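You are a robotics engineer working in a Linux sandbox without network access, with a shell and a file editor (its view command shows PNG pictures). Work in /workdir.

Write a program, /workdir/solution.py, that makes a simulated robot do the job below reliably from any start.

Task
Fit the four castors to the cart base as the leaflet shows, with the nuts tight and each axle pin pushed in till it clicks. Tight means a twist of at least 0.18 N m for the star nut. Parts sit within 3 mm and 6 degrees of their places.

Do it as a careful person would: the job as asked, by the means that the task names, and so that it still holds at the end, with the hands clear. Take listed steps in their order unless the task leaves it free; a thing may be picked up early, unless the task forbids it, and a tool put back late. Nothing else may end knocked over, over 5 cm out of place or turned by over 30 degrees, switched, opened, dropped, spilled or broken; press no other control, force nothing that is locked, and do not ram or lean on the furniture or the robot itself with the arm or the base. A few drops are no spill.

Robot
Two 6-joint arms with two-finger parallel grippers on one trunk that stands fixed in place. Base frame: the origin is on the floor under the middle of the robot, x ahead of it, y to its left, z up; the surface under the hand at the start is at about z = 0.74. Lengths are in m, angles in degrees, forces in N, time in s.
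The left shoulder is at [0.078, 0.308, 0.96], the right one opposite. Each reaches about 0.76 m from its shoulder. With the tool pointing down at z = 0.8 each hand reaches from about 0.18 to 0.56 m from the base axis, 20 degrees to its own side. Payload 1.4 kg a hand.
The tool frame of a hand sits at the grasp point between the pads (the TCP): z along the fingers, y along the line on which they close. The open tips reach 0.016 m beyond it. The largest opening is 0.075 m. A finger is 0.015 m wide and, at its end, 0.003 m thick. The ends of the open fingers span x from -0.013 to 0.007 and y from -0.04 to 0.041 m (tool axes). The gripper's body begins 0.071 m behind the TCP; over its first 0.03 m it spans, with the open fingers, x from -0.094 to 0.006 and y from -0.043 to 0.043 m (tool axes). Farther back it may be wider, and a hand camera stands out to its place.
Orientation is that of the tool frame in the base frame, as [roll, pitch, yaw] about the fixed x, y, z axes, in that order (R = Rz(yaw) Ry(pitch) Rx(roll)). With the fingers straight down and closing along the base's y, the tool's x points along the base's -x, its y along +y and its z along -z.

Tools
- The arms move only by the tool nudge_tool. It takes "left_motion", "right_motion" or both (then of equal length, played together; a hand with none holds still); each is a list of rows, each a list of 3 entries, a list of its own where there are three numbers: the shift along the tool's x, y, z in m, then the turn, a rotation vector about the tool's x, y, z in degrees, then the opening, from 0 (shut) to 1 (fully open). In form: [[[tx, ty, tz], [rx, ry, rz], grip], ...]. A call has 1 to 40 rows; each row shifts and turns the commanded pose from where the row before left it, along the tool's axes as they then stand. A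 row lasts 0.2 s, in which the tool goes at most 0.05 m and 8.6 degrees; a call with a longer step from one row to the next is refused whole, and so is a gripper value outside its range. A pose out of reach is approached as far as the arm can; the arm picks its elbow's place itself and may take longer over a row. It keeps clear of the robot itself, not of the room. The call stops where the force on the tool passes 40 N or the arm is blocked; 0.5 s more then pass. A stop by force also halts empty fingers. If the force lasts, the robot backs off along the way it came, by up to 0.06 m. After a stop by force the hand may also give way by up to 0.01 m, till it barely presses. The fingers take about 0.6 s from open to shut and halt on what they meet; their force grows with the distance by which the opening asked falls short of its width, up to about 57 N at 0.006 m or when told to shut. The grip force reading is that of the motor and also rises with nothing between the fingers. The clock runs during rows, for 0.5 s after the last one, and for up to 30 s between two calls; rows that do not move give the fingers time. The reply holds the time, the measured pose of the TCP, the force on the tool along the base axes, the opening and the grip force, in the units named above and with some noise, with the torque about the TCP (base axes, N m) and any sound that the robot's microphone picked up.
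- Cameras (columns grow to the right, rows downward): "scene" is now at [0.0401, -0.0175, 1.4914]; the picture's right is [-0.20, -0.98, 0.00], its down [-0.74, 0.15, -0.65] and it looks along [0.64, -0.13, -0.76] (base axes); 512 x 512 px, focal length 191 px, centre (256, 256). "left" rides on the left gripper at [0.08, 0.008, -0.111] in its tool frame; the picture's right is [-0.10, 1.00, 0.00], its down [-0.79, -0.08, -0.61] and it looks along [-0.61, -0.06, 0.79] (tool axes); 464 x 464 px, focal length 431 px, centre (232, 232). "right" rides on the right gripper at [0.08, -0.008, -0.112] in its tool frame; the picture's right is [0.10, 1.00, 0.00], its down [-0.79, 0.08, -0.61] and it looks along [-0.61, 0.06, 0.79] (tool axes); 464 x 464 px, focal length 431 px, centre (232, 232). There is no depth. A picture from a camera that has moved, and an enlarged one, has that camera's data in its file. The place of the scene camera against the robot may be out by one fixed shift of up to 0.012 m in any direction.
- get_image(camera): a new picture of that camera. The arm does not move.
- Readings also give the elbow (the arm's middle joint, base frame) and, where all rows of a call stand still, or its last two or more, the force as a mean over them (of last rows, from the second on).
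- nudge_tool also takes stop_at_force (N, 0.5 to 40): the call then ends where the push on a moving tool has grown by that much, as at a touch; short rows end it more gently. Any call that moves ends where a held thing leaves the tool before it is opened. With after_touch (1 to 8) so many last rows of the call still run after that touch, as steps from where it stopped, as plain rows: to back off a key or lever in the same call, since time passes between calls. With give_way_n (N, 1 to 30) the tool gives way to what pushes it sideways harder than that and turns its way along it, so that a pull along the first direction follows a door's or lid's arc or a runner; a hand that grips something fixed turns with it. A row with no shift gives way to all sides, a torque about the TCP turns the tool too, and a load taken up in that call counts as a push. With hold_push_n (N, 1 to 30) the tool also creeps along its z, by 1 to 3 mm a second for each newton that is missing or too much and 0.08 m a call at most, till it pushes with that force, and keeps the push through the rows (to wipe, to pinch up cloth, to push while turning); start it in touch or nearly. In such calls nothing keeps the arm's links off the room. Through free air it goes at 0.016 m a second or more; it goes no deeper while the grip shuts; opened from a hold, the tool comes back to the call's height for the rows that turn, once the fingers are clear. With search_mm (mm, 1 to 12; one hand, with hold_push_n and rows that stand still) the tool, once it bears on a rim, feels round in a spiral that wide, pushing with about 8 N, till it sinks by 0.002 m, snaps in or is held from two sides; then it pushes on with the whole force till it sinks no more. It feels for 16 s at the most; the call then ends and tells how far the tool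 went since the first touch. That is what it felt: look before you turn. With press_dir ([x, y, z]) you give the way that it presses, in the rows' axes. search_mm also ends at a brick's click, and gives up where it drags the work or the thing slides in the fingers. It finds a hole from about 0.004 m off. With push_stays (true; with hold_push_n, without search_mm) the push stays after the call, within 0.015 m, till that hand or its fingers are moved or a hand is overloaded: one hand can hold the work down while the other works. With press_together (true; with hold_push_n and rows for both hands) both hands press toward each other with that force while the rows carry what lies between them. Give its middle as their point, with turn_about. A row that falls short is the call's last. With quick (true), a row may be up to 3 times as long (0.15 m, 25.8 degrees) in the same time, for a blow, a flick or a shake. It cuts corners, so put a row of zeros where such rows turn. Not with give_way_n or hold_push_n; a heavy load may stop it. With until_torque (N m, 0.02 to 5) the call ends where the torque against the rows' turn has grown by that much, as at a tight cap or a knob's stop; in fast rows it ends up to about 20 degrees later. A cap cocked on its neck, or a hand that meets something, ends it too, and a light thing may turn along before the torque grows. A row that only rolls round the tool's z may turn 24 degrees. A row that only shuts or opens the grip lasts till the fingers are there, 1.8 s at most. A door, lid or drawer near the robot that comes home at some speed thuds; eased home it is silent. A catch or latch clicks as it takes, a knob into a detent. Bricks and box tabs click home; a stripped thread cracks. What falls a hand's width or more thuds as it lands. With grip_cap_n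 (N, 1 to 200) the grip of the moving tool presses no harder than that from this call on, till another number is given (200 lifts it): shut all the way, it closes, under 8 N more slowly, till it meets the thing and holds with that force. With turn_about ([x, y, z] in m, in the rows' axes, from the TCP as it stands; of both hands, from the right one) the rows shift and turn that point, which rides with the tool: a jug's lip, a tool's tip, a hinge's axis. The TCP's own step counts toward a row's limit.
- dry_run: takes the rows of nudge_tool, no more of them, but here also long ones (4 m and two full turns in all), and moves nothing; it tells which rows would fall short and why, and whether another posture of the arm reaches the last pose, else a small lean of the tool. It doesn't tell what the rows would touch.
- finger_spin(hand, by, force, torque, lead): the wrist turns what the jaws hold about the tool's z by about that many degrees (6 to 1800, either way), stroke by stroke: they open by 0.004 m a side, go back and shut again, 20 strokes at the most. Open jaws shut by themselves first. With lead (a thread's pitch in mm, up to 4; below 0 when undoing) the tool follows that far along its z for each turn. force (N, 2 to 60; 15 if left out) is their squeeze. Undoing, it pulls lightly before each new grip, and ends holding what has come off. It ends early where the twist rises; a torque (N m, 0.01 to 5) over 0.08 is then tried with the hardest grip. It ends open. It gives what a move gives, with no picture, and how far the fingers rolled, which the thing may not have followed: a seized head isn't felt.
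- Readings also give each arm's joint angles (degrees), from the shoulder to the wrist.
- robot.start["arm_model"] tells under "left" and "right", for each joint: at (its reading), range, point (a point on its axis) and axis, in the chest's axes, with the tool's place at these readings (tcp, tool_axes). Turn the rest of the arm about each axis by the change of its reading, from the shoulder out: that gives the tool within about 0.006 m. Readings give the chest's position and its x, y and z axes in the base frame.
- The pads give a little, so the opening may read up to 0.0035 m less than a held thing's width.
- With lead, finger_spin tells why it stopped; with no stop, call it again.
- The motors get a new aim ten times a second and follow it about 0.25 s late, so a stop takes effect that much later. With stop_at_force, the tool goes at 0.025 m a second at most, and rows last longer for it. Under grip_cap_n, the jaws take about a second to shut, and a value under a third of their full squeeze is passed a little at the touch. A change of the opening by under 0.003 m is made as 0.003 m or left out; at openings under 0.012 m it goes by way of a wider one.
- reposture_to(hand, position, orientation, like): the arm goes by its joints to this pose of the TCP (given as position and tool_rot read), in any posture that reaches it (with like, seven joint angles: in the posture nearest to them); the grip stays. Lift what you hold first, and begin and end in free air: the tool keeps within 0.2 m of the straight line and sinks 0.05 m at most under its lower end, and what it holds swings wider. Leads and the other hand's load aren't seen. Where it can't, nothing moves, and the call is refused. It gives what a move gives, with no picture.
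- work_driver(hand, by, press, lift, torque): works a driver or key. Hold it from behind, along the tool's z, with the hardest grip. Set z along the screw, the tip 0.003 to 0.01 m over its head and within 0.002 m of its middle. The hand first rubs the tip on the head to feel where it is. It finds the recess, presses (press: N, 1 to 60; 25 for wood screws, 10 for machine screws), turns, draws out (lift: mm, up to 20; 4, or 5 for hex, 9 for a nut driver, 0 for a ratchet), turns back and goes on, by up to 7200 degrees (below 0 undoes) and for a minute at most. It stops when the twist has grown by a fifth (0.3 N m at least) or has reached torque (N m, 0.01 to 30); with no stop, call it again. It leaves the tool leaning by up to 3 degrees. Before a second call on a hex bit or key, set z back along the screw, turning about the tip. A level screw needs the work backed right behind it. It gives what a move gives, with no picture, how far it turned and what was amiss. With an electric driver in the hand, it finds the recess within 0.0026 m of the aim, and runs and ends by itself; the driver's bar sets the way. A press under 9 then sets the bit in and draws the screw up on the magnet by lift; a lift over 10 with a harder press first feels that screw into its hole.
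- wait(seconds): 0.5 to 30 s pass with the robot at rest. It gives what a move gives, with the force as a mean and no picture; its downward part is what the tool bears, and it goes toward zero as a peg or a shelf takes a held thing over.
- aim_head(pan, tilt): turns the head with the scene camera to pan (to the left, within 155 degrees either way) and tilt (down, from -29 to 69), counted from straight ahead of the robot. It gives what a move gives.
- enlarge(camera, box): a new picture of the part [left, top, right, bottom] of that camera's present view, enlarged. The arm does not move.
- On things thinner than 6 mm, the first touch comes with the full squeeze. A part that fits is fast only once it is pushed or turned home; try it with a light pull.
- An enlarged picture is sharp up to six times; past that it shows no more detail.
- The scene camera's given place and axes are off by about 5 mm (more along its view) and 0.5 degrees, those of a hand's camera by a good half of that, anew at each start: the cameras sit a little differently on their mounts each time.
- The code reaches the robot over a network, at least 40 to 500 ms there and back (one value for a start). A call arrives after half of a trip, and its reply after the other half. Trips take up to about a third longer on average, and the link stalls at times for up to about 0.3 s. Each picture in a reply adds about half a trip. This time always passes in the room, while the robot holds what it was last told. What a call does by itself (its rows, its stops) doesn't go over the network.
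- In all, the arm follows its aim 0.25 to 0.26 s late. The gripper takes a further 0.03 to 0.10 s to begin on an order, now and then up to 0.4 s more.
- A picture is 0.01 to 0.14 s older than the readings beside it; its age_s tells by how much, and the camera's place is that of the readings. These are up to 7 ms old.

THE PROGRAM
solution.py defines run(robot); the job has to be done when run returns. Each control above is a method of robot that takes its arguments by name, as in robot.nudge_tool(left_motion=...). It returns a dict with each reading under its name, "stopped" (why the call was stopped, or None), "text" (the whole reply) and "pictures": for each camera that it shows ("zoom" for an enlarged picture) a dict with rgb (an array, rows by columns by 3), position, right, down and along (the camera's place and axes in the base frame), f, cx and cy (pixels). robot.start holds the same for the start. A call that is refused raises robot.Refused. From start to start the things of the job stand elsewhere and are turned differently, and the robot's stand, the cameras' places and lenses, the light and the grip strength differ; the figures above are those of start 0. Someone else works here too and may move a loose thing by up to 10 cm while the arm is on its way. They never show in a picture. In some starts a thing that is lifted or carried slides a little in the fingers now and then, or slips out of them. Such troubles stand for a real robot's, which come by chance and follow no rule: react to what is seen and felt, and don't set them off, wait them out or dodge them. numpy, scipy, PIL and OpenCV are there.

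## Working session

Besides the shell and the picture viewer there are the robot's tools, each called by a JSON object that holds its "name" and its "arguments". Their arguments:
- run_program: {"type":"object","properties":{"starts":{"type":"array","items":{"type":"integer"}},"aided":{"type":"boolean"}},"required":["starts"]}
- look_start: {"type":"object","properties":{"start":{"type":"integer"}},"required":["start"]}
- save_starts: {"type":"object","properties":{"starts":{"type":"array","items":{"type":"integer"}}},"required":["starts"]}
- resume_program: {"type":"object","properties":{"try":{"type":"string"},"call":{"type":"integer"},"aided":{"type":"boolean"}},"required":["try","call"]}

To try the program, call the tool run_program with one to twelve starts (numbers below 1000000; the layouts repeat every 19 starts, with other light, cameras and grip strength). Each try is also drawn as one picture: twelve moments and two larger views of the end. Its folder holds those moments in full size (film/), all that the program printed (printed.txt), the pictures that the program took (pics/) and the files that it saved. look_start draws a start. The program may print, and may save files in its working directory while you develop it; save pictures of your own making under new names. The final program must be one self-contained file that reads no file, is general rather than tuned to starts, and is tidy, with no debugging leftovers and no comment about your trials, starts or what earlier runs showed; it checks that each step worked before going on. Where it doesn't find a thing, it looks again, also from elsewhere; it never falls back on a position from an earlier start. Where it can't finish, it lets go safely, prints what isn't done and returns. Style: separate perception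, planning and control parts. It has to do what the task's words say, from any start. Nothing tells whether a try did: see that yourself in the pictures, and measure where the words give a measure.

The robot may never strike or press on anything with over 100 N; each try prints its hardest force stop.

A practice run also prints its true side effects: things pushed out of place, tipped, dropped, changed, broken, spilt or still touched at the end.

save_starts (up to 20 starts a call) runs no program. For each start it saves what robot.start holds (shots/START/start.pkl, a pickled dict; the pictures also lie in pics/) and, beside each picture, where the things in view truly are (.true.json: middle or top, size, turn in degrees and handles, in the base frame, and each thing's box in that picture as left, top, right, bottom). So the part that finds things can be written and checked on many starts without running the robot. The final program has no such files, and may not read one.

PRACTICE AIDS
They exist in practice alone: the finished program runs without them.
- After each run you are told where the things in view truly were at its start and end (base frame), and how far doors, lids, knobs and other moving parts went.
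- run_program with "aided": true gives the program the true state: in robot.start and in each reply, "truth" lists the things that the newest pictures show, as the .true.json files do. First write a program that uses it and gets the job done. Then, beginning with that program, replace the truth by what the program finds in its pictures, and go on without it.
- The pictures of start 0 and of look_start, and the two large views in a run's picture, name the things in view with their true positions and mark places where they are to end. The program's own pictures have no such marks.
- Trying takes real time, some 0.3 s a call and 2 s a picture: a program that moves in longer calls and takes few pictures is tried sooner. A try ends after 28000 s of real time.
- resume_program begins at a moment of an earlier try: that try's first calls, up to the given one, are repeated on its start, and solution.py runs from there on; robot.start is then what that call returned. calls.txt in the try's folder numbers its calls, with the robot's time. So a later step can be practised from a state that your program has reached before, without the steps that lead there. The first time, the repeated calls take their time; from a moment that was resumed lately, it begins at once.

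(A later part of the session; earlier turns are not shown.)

```bash
cd /workdir && cat build.sh && wc -l src/*.py && cat src/p1_geom.py src/p2_shapes.py src/p3_vision.py
```

```text
#!/bin/bash
# build.sh KINDS SITES STATE
cd /workdir; cat src/p*.py dev/rec.py dev/dbg.py > solution.py
echo "KINDS=${1:-STEPS}; SITES=${2:-None}; STATE=${3:-None}" >> solution.py; cat dev/main.py >> solution.py; python3 -m py_compile solution.py
   143 src/p1_geom.py
   252 src/p2_shapes.py
   337 src/p3_vision.py
   393 src/p4_world.py
   407 src/p5_plan.py
   141 src/p6_arm.py
   431 src/p7_job.py
  2104 total
"""Fits four castors to a cart base: pads, forks, star nuts, wheels and axle pins."""
from collections import Counter
from copy import copy
from itertools import combinations, product

import cv2
import numpy as np
from scipy.spatial import ConvexHull
from scipy.spatial.transform import Rotation

MM = 1e-3
DEG = np.pi / 180
HANDS = ("left", "right")


# ---------------------------------------------------------------- geometry

def turn(axis, angle):
    """Rotation matrix about a coordinate axis; the angle may be an array."""
    c, s = np.cos(angle), np.sin(angle)
    i = "xyz".index(axis)
    j, k = (i + 1) % 3, (i + 2) % 3
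    R = np.zeros(np.shape(angle) + (3, 3))
    R[..., i, i] = 1
    R[..., j, j] = R[..., k, k] = c
    R[..., k, j], R[..., j, k] = s, -s
    return R


def pose(R=np.eye(3), p=(0, 0, 0)):
    T = np.zeros(np.broadcast_shapes(np.shape(R)[:-2], np.shape(p)[:-1]) + (4, 4))
    T[..., :3, :3], T[..., :3, 3], T[..., 3, 3] = R, p, 1
    return T


def shift(x=0., y=0., z=0.):
    return pose(p=(x, y, z))


def inv(T):
    R = np.swapaxes(T[..., :3, :3], -1, -2)
    return pose(R, -(R @ T[..., :3, 3:])[..., 0])


def apply(T, P):
    return np.asarray(P) @ np.swapaxes(T[..., :3, :3], -1, -2) + T[..., None, :3, 3] \
        if np.ndim(P) > 1 else T[..., :3, :3] @ np.asarray(P) + T[..., :3, 3]


def exp_rot(v):
    return Rotation.from_rotvec(v).as_matrix()


def log_rot(R):
    return Rotation.from_matrix(R).as_rotvec()


def moved(T, d):
    """T shifted by d[:3] and turned about its own origin by d[3:], both in the outer axes."""
    return pose(exp_rot(d[3:]) @ T[:3, :3], T[:3, 3] + d[:3])


def difference(A, B):
    """The d for which moved(B, d) is A."""
    return np.r_[A[:3, 3] - B[:3, 3], log_rot(A[:3, :3] @ B[:3, :3].T)]


def line(start, end):
    """Eight even steps from one pose to another."""
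    return np.array([moved(start, s * difference(end, start)) for s in np.linspace(.125, 1, 8)])


def wrap(angle, period=2 * np.pi):
    return (angle + period / 2) % period - period / 2


def heading(v):
    return np.arctan2(v[..., 1], v[..., 0])


def hanging(yaw=0., tilt=0., lean=0.):
    """Tool axes with the fingers down, tilted away from the camera's side and leant sideways."""
    return turn("z", yaw) @ turn("y", np.pi - tilt) @ turn("x", lean)


# ---------------------------------------------------------------- kinematics

class Chain:
    """One arm. Joints: azimuth, shoulder, elbow (0 is straight), wrist pitch, lean and roll."""
    HUB, UPPER, FORE, WRIST = .02, .264, .25225, .074
    TCP = np.array([.044, 0, .1663])
    LOW = np.array([-100, -80, 0, -74.2, -88, -118]) * DEG
    HIGH = np.array([100, 110, 161, 101.8, 88, 118]) * DEG

    def __init__(self, start, hand):
        points = np.array(start["arm_model"][hand]["point"]) + np.round(start["chest position"], 3)
        self.root = np.array([points[0, 0], points[0, 1], points[1, 2]])

    def forward(self, q):
        q = np.moveaxis(q, -1, 0)
        a = np.cumsum(q[1:4], 0)
        links = np.array([self.UPPER, self.FORE, self.WRIST])
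        r, z = self.HUB + np.tensordot(links, np.sin(a), 1), np.tensordot(links, np.cos(a), 1)
        R = turn("z", q[0]) @ turn("y", a[2]) @ turn("x", q[4]) @ turn("z", q[5])
        return pose(R, self.root + np.stack([r * np.cos(q[0]), r * np.sin(q[0]), z], -1) + R @ self.TCP)

    def inverse(self, T):
        """Joint angles for a pose; the elbow is negative by the amount that the arm falls short."""
        R = T[..., :3, :3]
        W = T[..., :3, 3] - R @ self.TCP - self.root
        azimuth = heading(W)
        M = turn("z", -azimuth) @ R
        pitch = np.arctan2(M[..., 0, 2], M[..., 2, 2]) % (2 * np.pi)
        r = np.hypot(W[..., 0], W[..., 1]) - self.HUB - self.WRIST * np.sin(pitch)
        z = W[..., 2] - self.WRIST * np.cos(pitch)
        c = (r * r + z * z - self.UPPER ** 2 - self.FORE ** 2) / (2 * self.UPPER * self.FORE)
        elbow = np.arccos(np.clip(c, -1, 1))
        shoulder = np.arctan2(r, z) - np.arctan2(self.FORE * np.sin(elbow), self.UPPER + self.FORE * np.cos(elbow))
        return np.stack([azimuth, shoulder, elbow - np.maximum(c - 1, 0), pitch - shoulder - elbow,
                         np.arcsin(np.clip(-M[..., 1, 2], -1, 1)), np.arctan2(M[..., 1, 0], M[..., 1, 1])], -1)

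    def jacobian(self, q):
        T = self.forward(np.r_[q[None], q + 1e-6 * np.eye(6)])
        return np.array([difference(t, T[0]) for t in T[1:]]).T / 1e-6

    def slack(self, q):
        """Distance to the nearest joint limit; the elbow counts as straight well before it is."""
        room = np.minimum(q - self.LOW, self.HIGH - q)
        room[..., 2] -= 14 * DEG
        return room.min(-1)

    def between(self, A, B, s):
        """Poses on the way from A to B: the wrist swings round the root, the height changes evenly."""
        ends = []
        for T in (A, B):
            q = self.inverse(T)
            W = T[:3, 3] - T[:3, :3] @ self.TCP - self.root
            ends.append([q[0], q[1:4].sum(), q[4], q[5], np.hypot(*W[:2]), T[2, 3]])
        azimuth, pitch, lean, roll, r, z = (np.outer(1 - s, ends[0]) + np.outer(s, ends[1])).T
        R = turn("z", azimuth) @ turn("y", pitch) @ turn("x", lean) @ turn("z", roll)
        p = self.root + np.stack([r * np.cos(azimuth), r * np.sin(azimuth), z], -1) + R @ self.TCP
        p[:, 2] = z
        return pose(R, p)


# ---------------------------------------------------------------- models of the kit (drawn in mm)

ANY, DARK, RED, BLUE, GLOSSY = range(5)   # how a surface stands out from what lies behind it


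def block(xs, ys, zs):
    return np.array([(x, y, z) for x in xs for y in ys for z in zs], float)


def lathe(profile, axis=2, centre=(0, 0, 0), sides=24):
    """Corners of a turned body; the profile lists (radius, place along the axis)."""
    a = np.arange(sides) * 2 * np.pi / sides
    rings = [np.c_[r * np.cos(a), r * np.sin(a), np.full(sides, h)] for r, h in profile]
    return np.roll(np.concatenate(rings), axis + 1, 1) + centre


class Solid:
    def __init__(self, corners):
        self.hull = ConvexHull(np.asarray(corners, float) * MM)
        self.corners = self.hull.points[self.hull.vertices]
        self.planes = np.unique(self.hull.equations.round(7), axis=0)
        self.centre = (self.corners.min(0) + self.corners.max(0)) / 2
        self.radius = np.linalg.norm(self.corners - self.centre, axis=1).max()

    def depth(self, P):
        return -(P @ self.planes[:, :3].T + self.planes[:, 3]).max(1)

    def hides(self, eye, P, margin):
        """Which sight lines from the eye to the points P pass through the solid, grown by the margin."""
        a = self.planes[:, :3] @ eye + self.planes[:, 3] - margin
        b = P @ self.planes[:, :3].T + self.planes[:, 3] - margin
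        t = a / np.where(a == b, 1e-12, a - b)
        enter = np.where(a > 0, np.where(b >= 0, 2, t), 0).max(1)
        return enter < np.where((a <= 0) & (b > 0), t, 1).min(1)


class Shape:
    """Convex solids, with points on their edges: place, direction, both face normals, tone, crease weight."""

    def __init__(self):
        self.solids, self.rows, self.owner = [], [], []

    def solid(self, corners, tone=ANY, step=2.5, crease=.5):
        solid = Solid(corners)
        hull, due = solid.hull, .5
        for i, face in enumerate(hull.simplices if tone is not None else []):
            for k, j in enumerate(hull.neighbors[i]):
                n, m = hull.equations[i, :3], hull.equations[j, :3]
                if j < i or n @ m > .99999:
                    continue
                a, b = hull.points[np.delete(face, k)]
                length = np.linalg.norm(b - a)
                count, due = divmod(due + length / (step * MM), 1)
                for s in (np.arange(count) + .5) / max(count, 1):
                    self.rows.append(np.r_[a + s * (b - a), (b - a) / length, n, m, tone, crease * (n @ m < .8)])
                    self.owner.append(len(self.solids))
        self.solids.append(solid)
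        return self

    def ring(self, centre, radius, axis, facing=1, count=12, weight=1.):
        """The rim of a hole or of a patch of colour on a flat face."""
        normal = np.eye(3)[axis] * facing
        for spoke in lathe([(1, 0)], axis, sides=count):
            self.rows.append(np.r_[(centre + radius * spoke) * MM, np.cross(normal, spoke), normal, normal, ANY, weight])
            self.owner.append(-1)
        return self

    def glossy_top(self):
        """Marks the rim of the top face, which is black from afar but may shine from near by."""
        for row in self.rows:
            row[12] = GLOSSY if max(row[8], row[11]) > .9 else row[12]
        return self

    def done(self, keep=None):
        rows, owner = np.reshape(self.rows, (-1, 14)), np.array(self.owner)
        for i, solid in enumerate(self.solids):
            free = (owner == i) | (owner < 0) | (solid.depth(rows[:, :3]) < -.05 * MM)
            rows, owner = rows[free], owner[free]
        self.rows = rows[keep(rows[:, :3] / MM)] if keep else rows
        corners = np.concatenate([s.corners for s in self.solids])
        self.corners = corners[ConvexHull(corners).vertices]
        self.centre = (corners.min(0) + corners.max(0)) / 2
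        self.radius = np.linalg.norm(corners - self.centre, axis=1).max()
        return self

    def outline(self, eye):
        """Edge points that face the eye: place, direction, inward direction, tone and weight."""
        P, D, n, m = self.rows[:, :12].reshape(-1, 4, 3).transpose(1, 0, 2)
        front, other = ((eye - P) * n).sum(1) > 0, ((eye - P) * m).sum(1) > 0
        rim = front != other
        weight = np.where(rim, 1, front * self.rows[:, 13])
        rows = np.c_[P, D, -n - m, self.rows[:, 12] * rim, weight][weight > 0]
        for solid in self.solids:
            rows = rows[~solid.hides(eye, rows[:, :3], -.15 * MM)]
        return rows


BOARD_HALF, BOARD_THICK = np.array([.1764, .4415]), .009
BASE_HALF, BASE_TOP = np.array([.102, .152]), .0255
STUD, PEG = np.array([78, 67]), np.array([78, 127])
STUD_TOP, PEG_TOP = 49, 37
PAD_THICK, PLATE_THICK = 8, 3.8
FORK_HOLES, AXLE = (-35, 25), np.array([25, 0, 35])
CHEEK, CATCH = 14.1, 17.3
PIN_HEAD, PIN_SHAFT = 13.3, 27.2
STEPS = ("pad", "fork", "nut", "wheel", "pin")


def bevelled(x, y, bottom, top, bevel):
    return np.r_[block((-x, x), (-y, y), (bottom + bevel, top - bevel)),
                 block((bevel - x, x - bevel), (bevel - y, y - bevel), (bottom, top))]


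def board_shape():
    x, y = BOARD_HALF / MM
    return (Shape().solid(block((-x, x), (-y, y), (-9, -4)), step=10, crease=0)
            .solid(block((5.5 - x, x - 5.5), (5.5 - y, y - 5.5), (-.5, 0)), step=10, crease=1)
            .done(lambda P: np.abs(P[:, 2] + .3) > .25))


def base_shape():
    top = BASE_TOP / MM
    shape = Shape().solid(bevelled(*BASE_HALF / MM, 0, top, 1), step=6, crease=0)
    for corner in block((1, -1), (1, -1), (0,)):
        for place, height, tip in ((STUD, STUD_TOP, 1.75), (PEG, PEG_TOP, 2.25)):
            shape.solid(lathe([(2.9, top), (2.9, height - 2), (tip, height)], 2, np.r_[place, 0] * corner, 16), step=2, crease=0)
    return shape.done()


def pad_shape():
    shape = Shape().solid(bevelled(52, 25, 0, PAD_THICK, .75), DARK, 3, 0)
    for x in (-30, 30):
        shape.ring((x, 0, PAD_THICK), 3.75, 2)
    return shape.done()


def fork_shape():
    shape = Shape().solid(block((-52, 52), (-18, 18), (0, PLATE_THICK)))
    cheek = [(25 + side * half, z) for side in (1, -1) for half, z in ((22.5, PLATE_THICK), (22.5, 5.5), (9.6, 43.9))]
    for side in (1, -1):
        shape.solid([(x, side * y, z) for x, z in cheek for y in (10.9, CHEEK)], step=3)
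    shape.ring(AXLE + (0, CHEEK, 0), 3.1, 1, 1, 8).ring(AXLE + (0, -10.9, 0), 3.1, 1, 1, 8).ring(AXLE + (0, 10.9, 0), 3.1, 1, -1, 8)
    shape.solid(lathe([(6.8, -CHEEK), (6.8, -CATCH)], 1, AXLE, 16), DARK, crease=0)
    for x in (10.3, 39.6):
        shape.solid(block((x - 1.5, x + 1.5), (-11, 11), (PLATE_THICK, 10.3)), None)
    for x in FORK_HOLES:
        shape.ring((x, 0, PLATE_THICK), 3.3, 2)
    return shape.done()


def nut_shape():
    shape = Shape().solid(lathe([(11.9, 6), (11.9, 16)]), DARK, 1.5, .3).solid(lathe([(8, 0), (8, 6)]), DARK, 2, 0)
    for lobe in lathe([(9.5, 0)], sides=6):
        shape.solid(lathe([(4.5, 6), (4.5, 16)], 2, lobe, 12), DARK, 1.5, .3)
    return shape.glossy_top().ring((0, 0, 16), 3.2, 2, 1, 10).ring((0, 0, 0), 3.2, 2, -1, 10).done()


def wheel_shape():
    shape = Shape().solid(lathe([(24.9, -10), (26.9, -6.9), (26.9, 6.9), (24.9, 10)], 1, sides=40), BLUE, 3, 0)
    for side in (1, -1):
        shape.ring((0, 10 * side, 0), 19, 1, side, 36).ring((0, 10 * side, 0), 3.8, 1, side, 10)
    return shape.done()


def pin_shape():
    return (Shape().solid(lathe([(7, -PIN_HEAD), (7, 0)], 0), RED, 1.5, 0)
            .solid(lathe([(2.93, 0), (2.93, 23.3), (1.5, PIN_SHAFT)], 0, sides=16), step=2, crease=0).done())


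def cradle_shape():
    return Shape().solid(block((-22, 22), (-14, 14), (0, 8)), None).done()


def rest_shape():
    return (Shape().solid(block((-14, -8), (-9, 9), (0, 7)), None)
            .solid(block((11, 23), (-7, 7), (0, 11)), None)
            .solid(block((11, 23), (4, 7), (11, 15)), None).solid(block((11, 23), (-7, -4), (11, 15)), None).done())


FINGER = np.array([   # z, x of the straight edge, x of the flared edge, inner face, outer face
    (16, 6.7, -3.85, 0, 2.7), (14, 6.6, -5.7, .2, 2.9), (6, 6.6, -14.9, .1, 4.7), (-7, 6, -26.3, .8, 7.3),
    (-24, 6.9, -41, 1.8, 12.8), (-38, 6.6, -60, 2, 21), (-48, 6.6, -96, 3, 28), (-71, 6.6, -98, 3, 28)])


def finger_shape(side):
    shape = Shape()
    for rows in (FINGER[:4], FINGER[3:6], FINGER[5:]):
        corners = [(x, side * y, z) for z, front, back, inner, outer in rows
                   for x, y in ((front, inner), (front, outer), (back, inner), (back, inner + 2))]
        shape.solid(corners, DARK, 1.5, 0)
    return shape.done(lambda P: P[:, 2] > -23)


SHAPES = dict(board=board_shape(), base=base_shape(), pad=pad_shape(), fork=fork_shape(), nut=nut_shape(),
              wheel=wheel_shape(), pin=pin_shape(), cradle=cradle_shape(), rest=rest_shape())

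HALF_TURNS = {axis: pose(turn(axis, np.pi)) for axis in "xyz"}
SYMMETRY = dict(   # the half turns that leave a thing as it is, and the axis about which any turn serves as well
    board=("z", None), base=("z", None), pad=("z", None), fork=("", None), nut=("", "z"), wheel=("z", "y"), pin=("", "x"))


def likenesses(kind, steps=24):
    flips, axis = SYMMETRY[kind]
< truncated lines 362-446 >
...     self.parent, self.anchor = parent, inv(parent.T) @ T if parent else T
        self.lost = self.sighted = False
        self.belief.reset(self.index, sigma)
        self.belief.reset(self.swell, self.SWELL.get(self.kind, 0))
        return self

    def loosen(self, sigma):
        self.belief.loosen(self.index, sigma)

    @property
    def local(self):
        change = self.belief.x[self.index]
        key = change.tobytes() + self.anchor.tobytes()
        if self.cache[0] != key:
            self.cache = key, moved(self.anchor, change)
        return self.cache[1]

    @property
    def T(self):
        return self.parent.T @ self.local if self.parent else self.local

    @property
    def middle(self):
        return apply(self.T, self.shape.centre)

    def twists(self):
        """How the frame moves, as speed at the origin and spin, with each number of the belief."""
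        S = self.parent.twists() if self.parent else np.zeros((6, len(self.belief.x)))
        R = self.parent.T[:3, :3] if self.parent else np.eye(3)
        S[:, self.index] = np.block([[R, np.cross(self.T[:3, 3], R.T).T], [0 * R, R]])
        return S


class Tool:
    """Where a gripper truly is: the read joint angles plus fixed offsets and a part that wanders with posture."""
    OFFSET = np.array([1.5, 2, 2, 3, 3, 3]) * DEG
    WANDER = np.array([.2, .3, .3, .5, .4, .4]) * DEG

    def __init__(self, belief, chain, T):
        self.belief, self.chain, self.q = belief, chain, chain.inverse(T)
        self.fixed, self.wandering = belief.claim(6), belief.claim(6)
        belief.reset(self.fixed, self.OFFSET)
        belief.reset(self.wandering, self.WANDER)
        self.seen_at, self.cache = self.q, (None, None)

    @property
    def offset(self):
        return self.belief.x[self.fixed] + self.belief.x[self.wandering]

    @property
    def T(self):
        q = self.q + self.offset
        if self.cache[0] != q.tobytes():
            self.cache = q.tobytes(), self.chain.forward(q)
        return self.cache[1]

    def twists(self):
        J = self.chain.jacobian(self.q + self.offset)
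        J[:3] += np.cross(self.T[:3, 3], J[3:].T).T
        S = np.zeros((6, len(self.belief.x)))
        S[:, self.fixed] = S[:, self.wandering] = J
        return S

    def drift(self):
        """Forgets the wandering part by as much as the posture has changed since the last picture."""
        kept = np.exp(-np.linalg.norm(self.q - self.seen_at) / 1.5 - .02)
        self.belief.x[self.wandering] *= kept
        self.belief.P[self.wandering] *= kept
        self.belief.P[:, self.wandering] *= kept
        self.belief.loosen(self.wandering, self.WANDER * np.sqrt(1 - kept ** 2))
        self.seen_at = self.q


# ---------------------------------------------------------------- perception: pictures

def camera_pose(picture):
    axes = np.array([picture["right"], picture["down"], picture["along"]]).T
    return pose(Rotation.from_matrix(axes).as_matrix(), picture["position"])


class View:
    """A picture with its camera: projects edges and finds them again in the pixels."""
    OPPONENT = np.array([[1 / 3, 1 / 3, 1 / 3], [2.5, -2.5, 0], [-.75, -.75, 1.5]], np.float32).T
    TONES = np.array([[0, 0, 0], [-1, .6, .67], [0, .5, 0], [0, -.4, 1.3]], np.float32)
    BORDER = 96
    HAND_ROWS = 365   # a hand camera sees only the gripper below this row

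    def __init__(self, picture, camera, near=False):
        self.camera, self.f, self.near = camera, picture["f"], near
        self.centre = np.array([picture["cx"], picture["cy"]])
        self.rgb = cv2.GaussianBlur(picture["rgb"].astype(np.float32), (0, 0), .7)
        self.limit = np.array([self.rgb.shape[1], self.HAND_ROWS if near else self.rgb.shape[0]])
        self.slopes, self.maps = None, {}

    def pixels(self, P, T=None):
        Y = apply(inv(self.camera.T if T is None else T), P)
        return self.f * Y[..., :2] / np.maximum(Y[..., 2:], .01) + self.centre

    def inside(self, uv, margin=3):
        return ((uv > margin) & (uv < self.limit - margin)).all(-1)

    def on_plane(self, uv, z):
        T = self.camera.T
        ray = T[:3, :3] @ np.r_[(uv - self.centre) / self.f, 1]
        return T[:3, 3] + ray * (z - T[2, 3]) / ray[2]

    def edges(self, shape, T, blockers=(), clip=True, swell=0.):
        """Visible edge points of a shape: place, pixel, inward normal in the picture, tone, weight."""
        C = self.camera.T
        rows = shape.outline(apply(inv(T), C[:3, 3]))
        rows[rows[:, 9] == GLOSSY, 9] = ANY if self.near else DARK
        P = apply(T, rows[:, :3])
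        uv = self.pixels(P + swell * (P - apply(T, shape.centre)), C)
        seen = self.inside(uv) if clip else np.ones(len(P), bool)
        for other, into, margin in blockers:
            eye, Q = apply(into, C[:3, 3]), apply(into, P)
            rays = (Q - eye) / np.linalg.norm(Q - eye, axis=1)[:, None]
            for solid in other.solids:
                near = seen & (np.linalg.norm(np.cross(rays, solid.centre - eye), axis=1) < solid.radius + margin)
                if near.any():
                    seen[near] = ~solid.hides(eye, Q[near], margin)
        rows, P, uv = rows[seen], P[seen], uv[seen]
        along, inward = (self.pixels(P + 1e-4 * rows[:, k:k + 3] @ T[:3, :3].T, C) - self.pixels(P, C) for k in (3, 6))
        normal = along[:, ::-1] * (-1, 1) / (np.linalg.norm(along, axis=1)[:, None] + 1e-12)
        normal *= np.where((normal * inward).sum(1) < 0, -1, 1)[:, None]
        return np.c_[P, uv, normal, rows[:, 9:]]

    def contrast(self, step, tone):
        """Strength of a step in log colour, for the tone that is expected on its inner side."""
        step = step @ self.OPPONENT
        return np.where(tone == ANY, np.linalg.norm(step, axis=-1), (step * self.TONES[tone]).sum(-1))

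    def match(self, edges, reach):
        """For each edge point, the distance along its normal to the likeliest edge, and how clear that is."""
        uv, normal = edges[:, None, 3:5], edges[:, None, 5:7]
        s = np.arange(-reach - 1, reach + 1.1, .5)
        profile = 0
        for aside in (-1.5, 0, 1.5):
            at = (uv + s[:, None] * normal + aside * normal[..., ::-1] * (1, -1) - .5).astype(np.float32)
            profile = profile + cv2.remap(self.rgb, at[..., 0], at[..., 1], cv2.INTER_LINEAR,
                                          borderMode=cv2.BORDER_REPLICATE) / 3
        step = profile[:, 2:] - profile[:, :-2]
        slope = np.linalg.norm(step, axis=2)
        strength = self.contrast(step / (profile[:, 1:-1] + 12), edges[:, 7:8].astype(int))[:, 1:-1].clip(0)
        peak = (slope[:, 1:-1] >= slope[:, :-2]) & (slope[:, 1:-1] > slope[:, 2:])
        merit = peak * strength / (strength + .06) * np.exp(-.5 * (s[2:-2] / reach) ** 2)
        i, k = np.arange(len(edges)), merit.argmax(1)
        a, b, c = slope[i, k], slope[i, k + 1], slope[i, k + 2]
        found = merit[i, k] > 0
        clear = ((strength[i, k] - .012) / (strength[i, k] + .04)).clip(0)
        return found * (s[k + 2] + .25 * (a - c) / np.minimum(a - 2 * b + c, -1e-9)), found * clear

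    def darkness(self, solid, T, others):
        """The share of a solid's outline that is filled with black which none of the other things accounts for."""
        uv = self.pixels(apply(T, solid.corners))
        rings = [uv.mean(0) + s * (uv - uv.mean(0)) for s in (.3, .55, .8, 1.6, 2, 2.4)]
        inner, outer = (np.clip(np.concatenate(r), 0, self.limit - 1).astype(int) for r in (rings[:3], rings[3:]))
        black, around = (self.contrast(np.log(self.rgb[at[:, 1], at[:, 0]] + 12), DARK) for at in (inner, outer))
        taken = np.zeros(self.rgb.shape[:2], np.uint8)
        for other in others:
            for piece in other.shape.solids:
                cv2.fillConvexPoly(taken, cv2.convexHull(self.pixels(apply(other.T, piece.corners)).astype(np.int32)), 1)
        return np.mean((black > np.percentile(around, 55) + .12) & (taken[inner[:, 1], inner[:, 0]] == 0))

    def response(self, tone, sector):
        """Half-size map of how well an edge of this tone and direction fits at each pixel."""
        key = tone, sector % (8 if tone == ANY else 16)
        if key not in self.maps:
            if self.slopes is None:
                half = np.log(cv2.resize(self.rgb, None, fx=.5, fy=.5, interpolation=cv2.INTER_AREA) + 12)
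                self.slopes = cv2.Sobel(half, -1, 1, 0) / 8, cv2.Sobel(half, -1, 0, 1) / 8
            (dx, dy), c, s = self.slopes, np.float32(np.cos(sector * np.pi / 8)), np.float32(np.sin(sector * np.pi / 8))
            fit = (self.contrast(dx * c + dy * s, tone) - np.abs(self.contrast(dy * c - dx * s, tone))).clip(0)
            fit = cv2.GaussianBlur(cv2.dilate(fit / (fit + .05), np.ones((3, 3))), (0, 0), 1)
            fit[self.limit[1] // 2:] = .25
            self.maps[key] = np.pad(fit, self.BORDER, constant_values=.25)
        return self.maps[key]

    def slide(self, edges, span, count=80, peaks=1):
        """The best shifts in pixels, within the span, of a set of edge points, each with its score."""
        span = min(int(span / 2) + 1, self.BORDER * 2 // 3)
        cells = (edges[:, 3:5] / 2).astype(int) + self.BORDER - span
        usable = ((cells >= 0) & (cells < self.limit // 2 + 2 * (self.BORDER - span))).all(1)
        if usable.sum() < max(8, len(edges) / 2):
            return [(0., np.zeros(2))]
        weight = np.cumsum(edges[:, 8] * usable)
        picked = np.searchsorted(weight, (np.arange(count) + .5) / count * weight[-1])
        sectors = np.round(heading(edges[picked, 5:7]) * 8 / np.pi)
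        total = np.zeros((2 * span + 1, 2 * span + 1), np.float32)
        for u, v, tone, sector in np.c_[cells[picked], edges[picked, 7], sectors].astype(int).tolist():
            total += self.response(tone, sector)[v:v + 2 * span + 1, u:u + 2 * span + 1]
        best = []
        for _ in range(peaks):
            _, top, _, at = cv2.minMaxLoc(total)
            best.append((top / count, 2. * (np.array(at) - span)))
            cv2.circle(total, at, 12, 0, -1)
        return best


class Fit:
    """Corrects the belief until the edges of the given things lie on those of one picture."""
    NOISE = 1.2

    def __init__(self, view, things, blockers):
        self.view, self.things, self.blockers = view, things, blockers
        self.belief = view.camera.belief
        self.prior = self.belief.x.copy()
        self.scores, self.counts, self.information = {}, {}, None

    def edges(self, things=None):
        """The visible edge points of each thing."""
        view, eye = self.view, self.view.camera.T[:3, 3]
        poses = {b: b.T for b in self.blockers + self.things}
        rays = {b: apply(T, b.shape.centre) - eye for b, T in poses.items()}
        cones = {b: (r / np.linalg.norm(r), np.arcsin(min(1, b.shape.radius / np.linalg.norm(r)))) for b, r in rays.items()}

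        def overlap(a, b):
            return np.arccos(np.clip(a[0] @ b[0], -1, 1)) < a[1] + b[1]

        field = view.camera.T[:3, :3] @ np.r_[(view.limit / 2 - view.centre) / view.f, 1]
        field = field / np.linalg.norm(field), np.arctan(np.linalg.norm(view.limit) / 2 / view.f)
        found = {}
        for thing in things or self.things:
            if overlap(cones[thing], field):
                others = [(b.shape, inv(poses[b]), (.8 if b.kind == "finger" else -.3) * MM) for b in self.blockers
                          if b is not thing and overlap(cones[b], cones[thing])]
                edges = view.edges(thing.shape, poses[thing], others, swell=self.belief.x[thing.swell])
                if len(edges) > 3:
                    found[thing] = edges
        return found

    def jacobian(self, found):
        """Change of each edge point's pixel along its normal with each number of the belief."""
        C, camera = self.view.camera.T, self.view.camera.twists()
        blocks = []
        for thing, edges in found.items():
            Y, n = apply(inv(C), edges[:, :3]), edges[:, 5:7]
            g = (self.view.f / Y[:, 2:] * np.c_[n, -(n * Y[:, :2]).sum(1) / Y[:, 2]]) @ C[:3, :3].T
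            blocks.append(np.c_[g, np.cross(edges[:, :3], g)] @ (thing.twists() - camera))
            blocks[-1][:, thing.swell[0]] = (g * (edges[:, :3] - thing.middle)).sum(1)
        return np.concatenate(blocks)

    def solve(self, J, distance, weight, scale):
        used = np.flatnonzero(np.abs(J).max(0) > 1e-6)
        J, P = J[:, used], self.belief.P
        target = distance + J @ (self.belief.x - self.prior)[used]
        error = distance
        for _ in range(3):
            w = weight / (1 + (error / scale) ** 2) ** 2 / self.NOISE ** 2
            H = J.T @ (J * w[:, None])
            A = np.eye(len(used)) + H @ P[np.ix_(used, used)]
            change = P[:, used] @ np.linalg.solve(A, J.T @ (w * target))
            error = target - J @ change[used]
        self.belief.x[:] = self.prior + change
        self.information = used, A, H
        return error

    def doubt(self, found):
        """Typical uncertainty, in pixels, of where these edges lie."""
        J = self.jacobian(found)
        return np.sqrt(((J @ self.belief.P) * J).sum(1).mean())

    def jump(self, found, span):
        """Slides and rolls the given edges over the picture as one, and starts from where they fit best."""
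        edges = np.concatenate(list(found.values()))
        offset = edges[:, 3:5] - edges[:, 3:5].mean(0)
        grid = np.arange(-2, 3) if span > 24 else np.arange(-1, 2)
        trials = []
        for roll in grid * 1.5 * DEG:
            for zoom in grid * .02:
                move = zoom * offset + roll * offset[:, ::-1] * (-1, 1)
                trial = edges.copy()
                trial[:, 3:5] += move
                score, slid = self.view.slide(trial, span, 150)[0]
                trials.append((score, move + slid))
        move = max(trials, key=lambda t: t[0])[1]
        self.solve(self.jacobian(found), (move * edges[:, 5:7]).sum(1), edges[:, 8], 1e3)

    def refine(self, reaches=(7, 5, 4, 3, 2, 2)):
        for reach in reaches:
            found = self.edges()
            if not found:
                return
            edges = np.concatenate(list(found.values()))
            distance, clear = self.view.match(edges, reach)
            error = self.solve(self.jacobian(found), distance, clear * edges[:, 8], .35 * reach + .2)
        hits = clear * np.exp(-.5 * (error / .8) ** 2)
        ends = np.cumsum([len(e) for e in found.values()])[:-1]
        self.counts = {t: e[:, 8].sum() for t, e in found.items()}
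        self.scores = {t: np.average(h, weights=found[t][:, 8]) for t, h in zip(found, np.split(hits, ends))}

    def keep(self):
        if self.information:
            (used, A, H), P = self.information, self.belief.P
            P -= P[:, used] @ np.linalg.solve(A, H) @ P[used]
            P[:] = (P + P.T) / 2

    def undo(self):
        self.belief.x[:] = self.prior
        self.information = None
```

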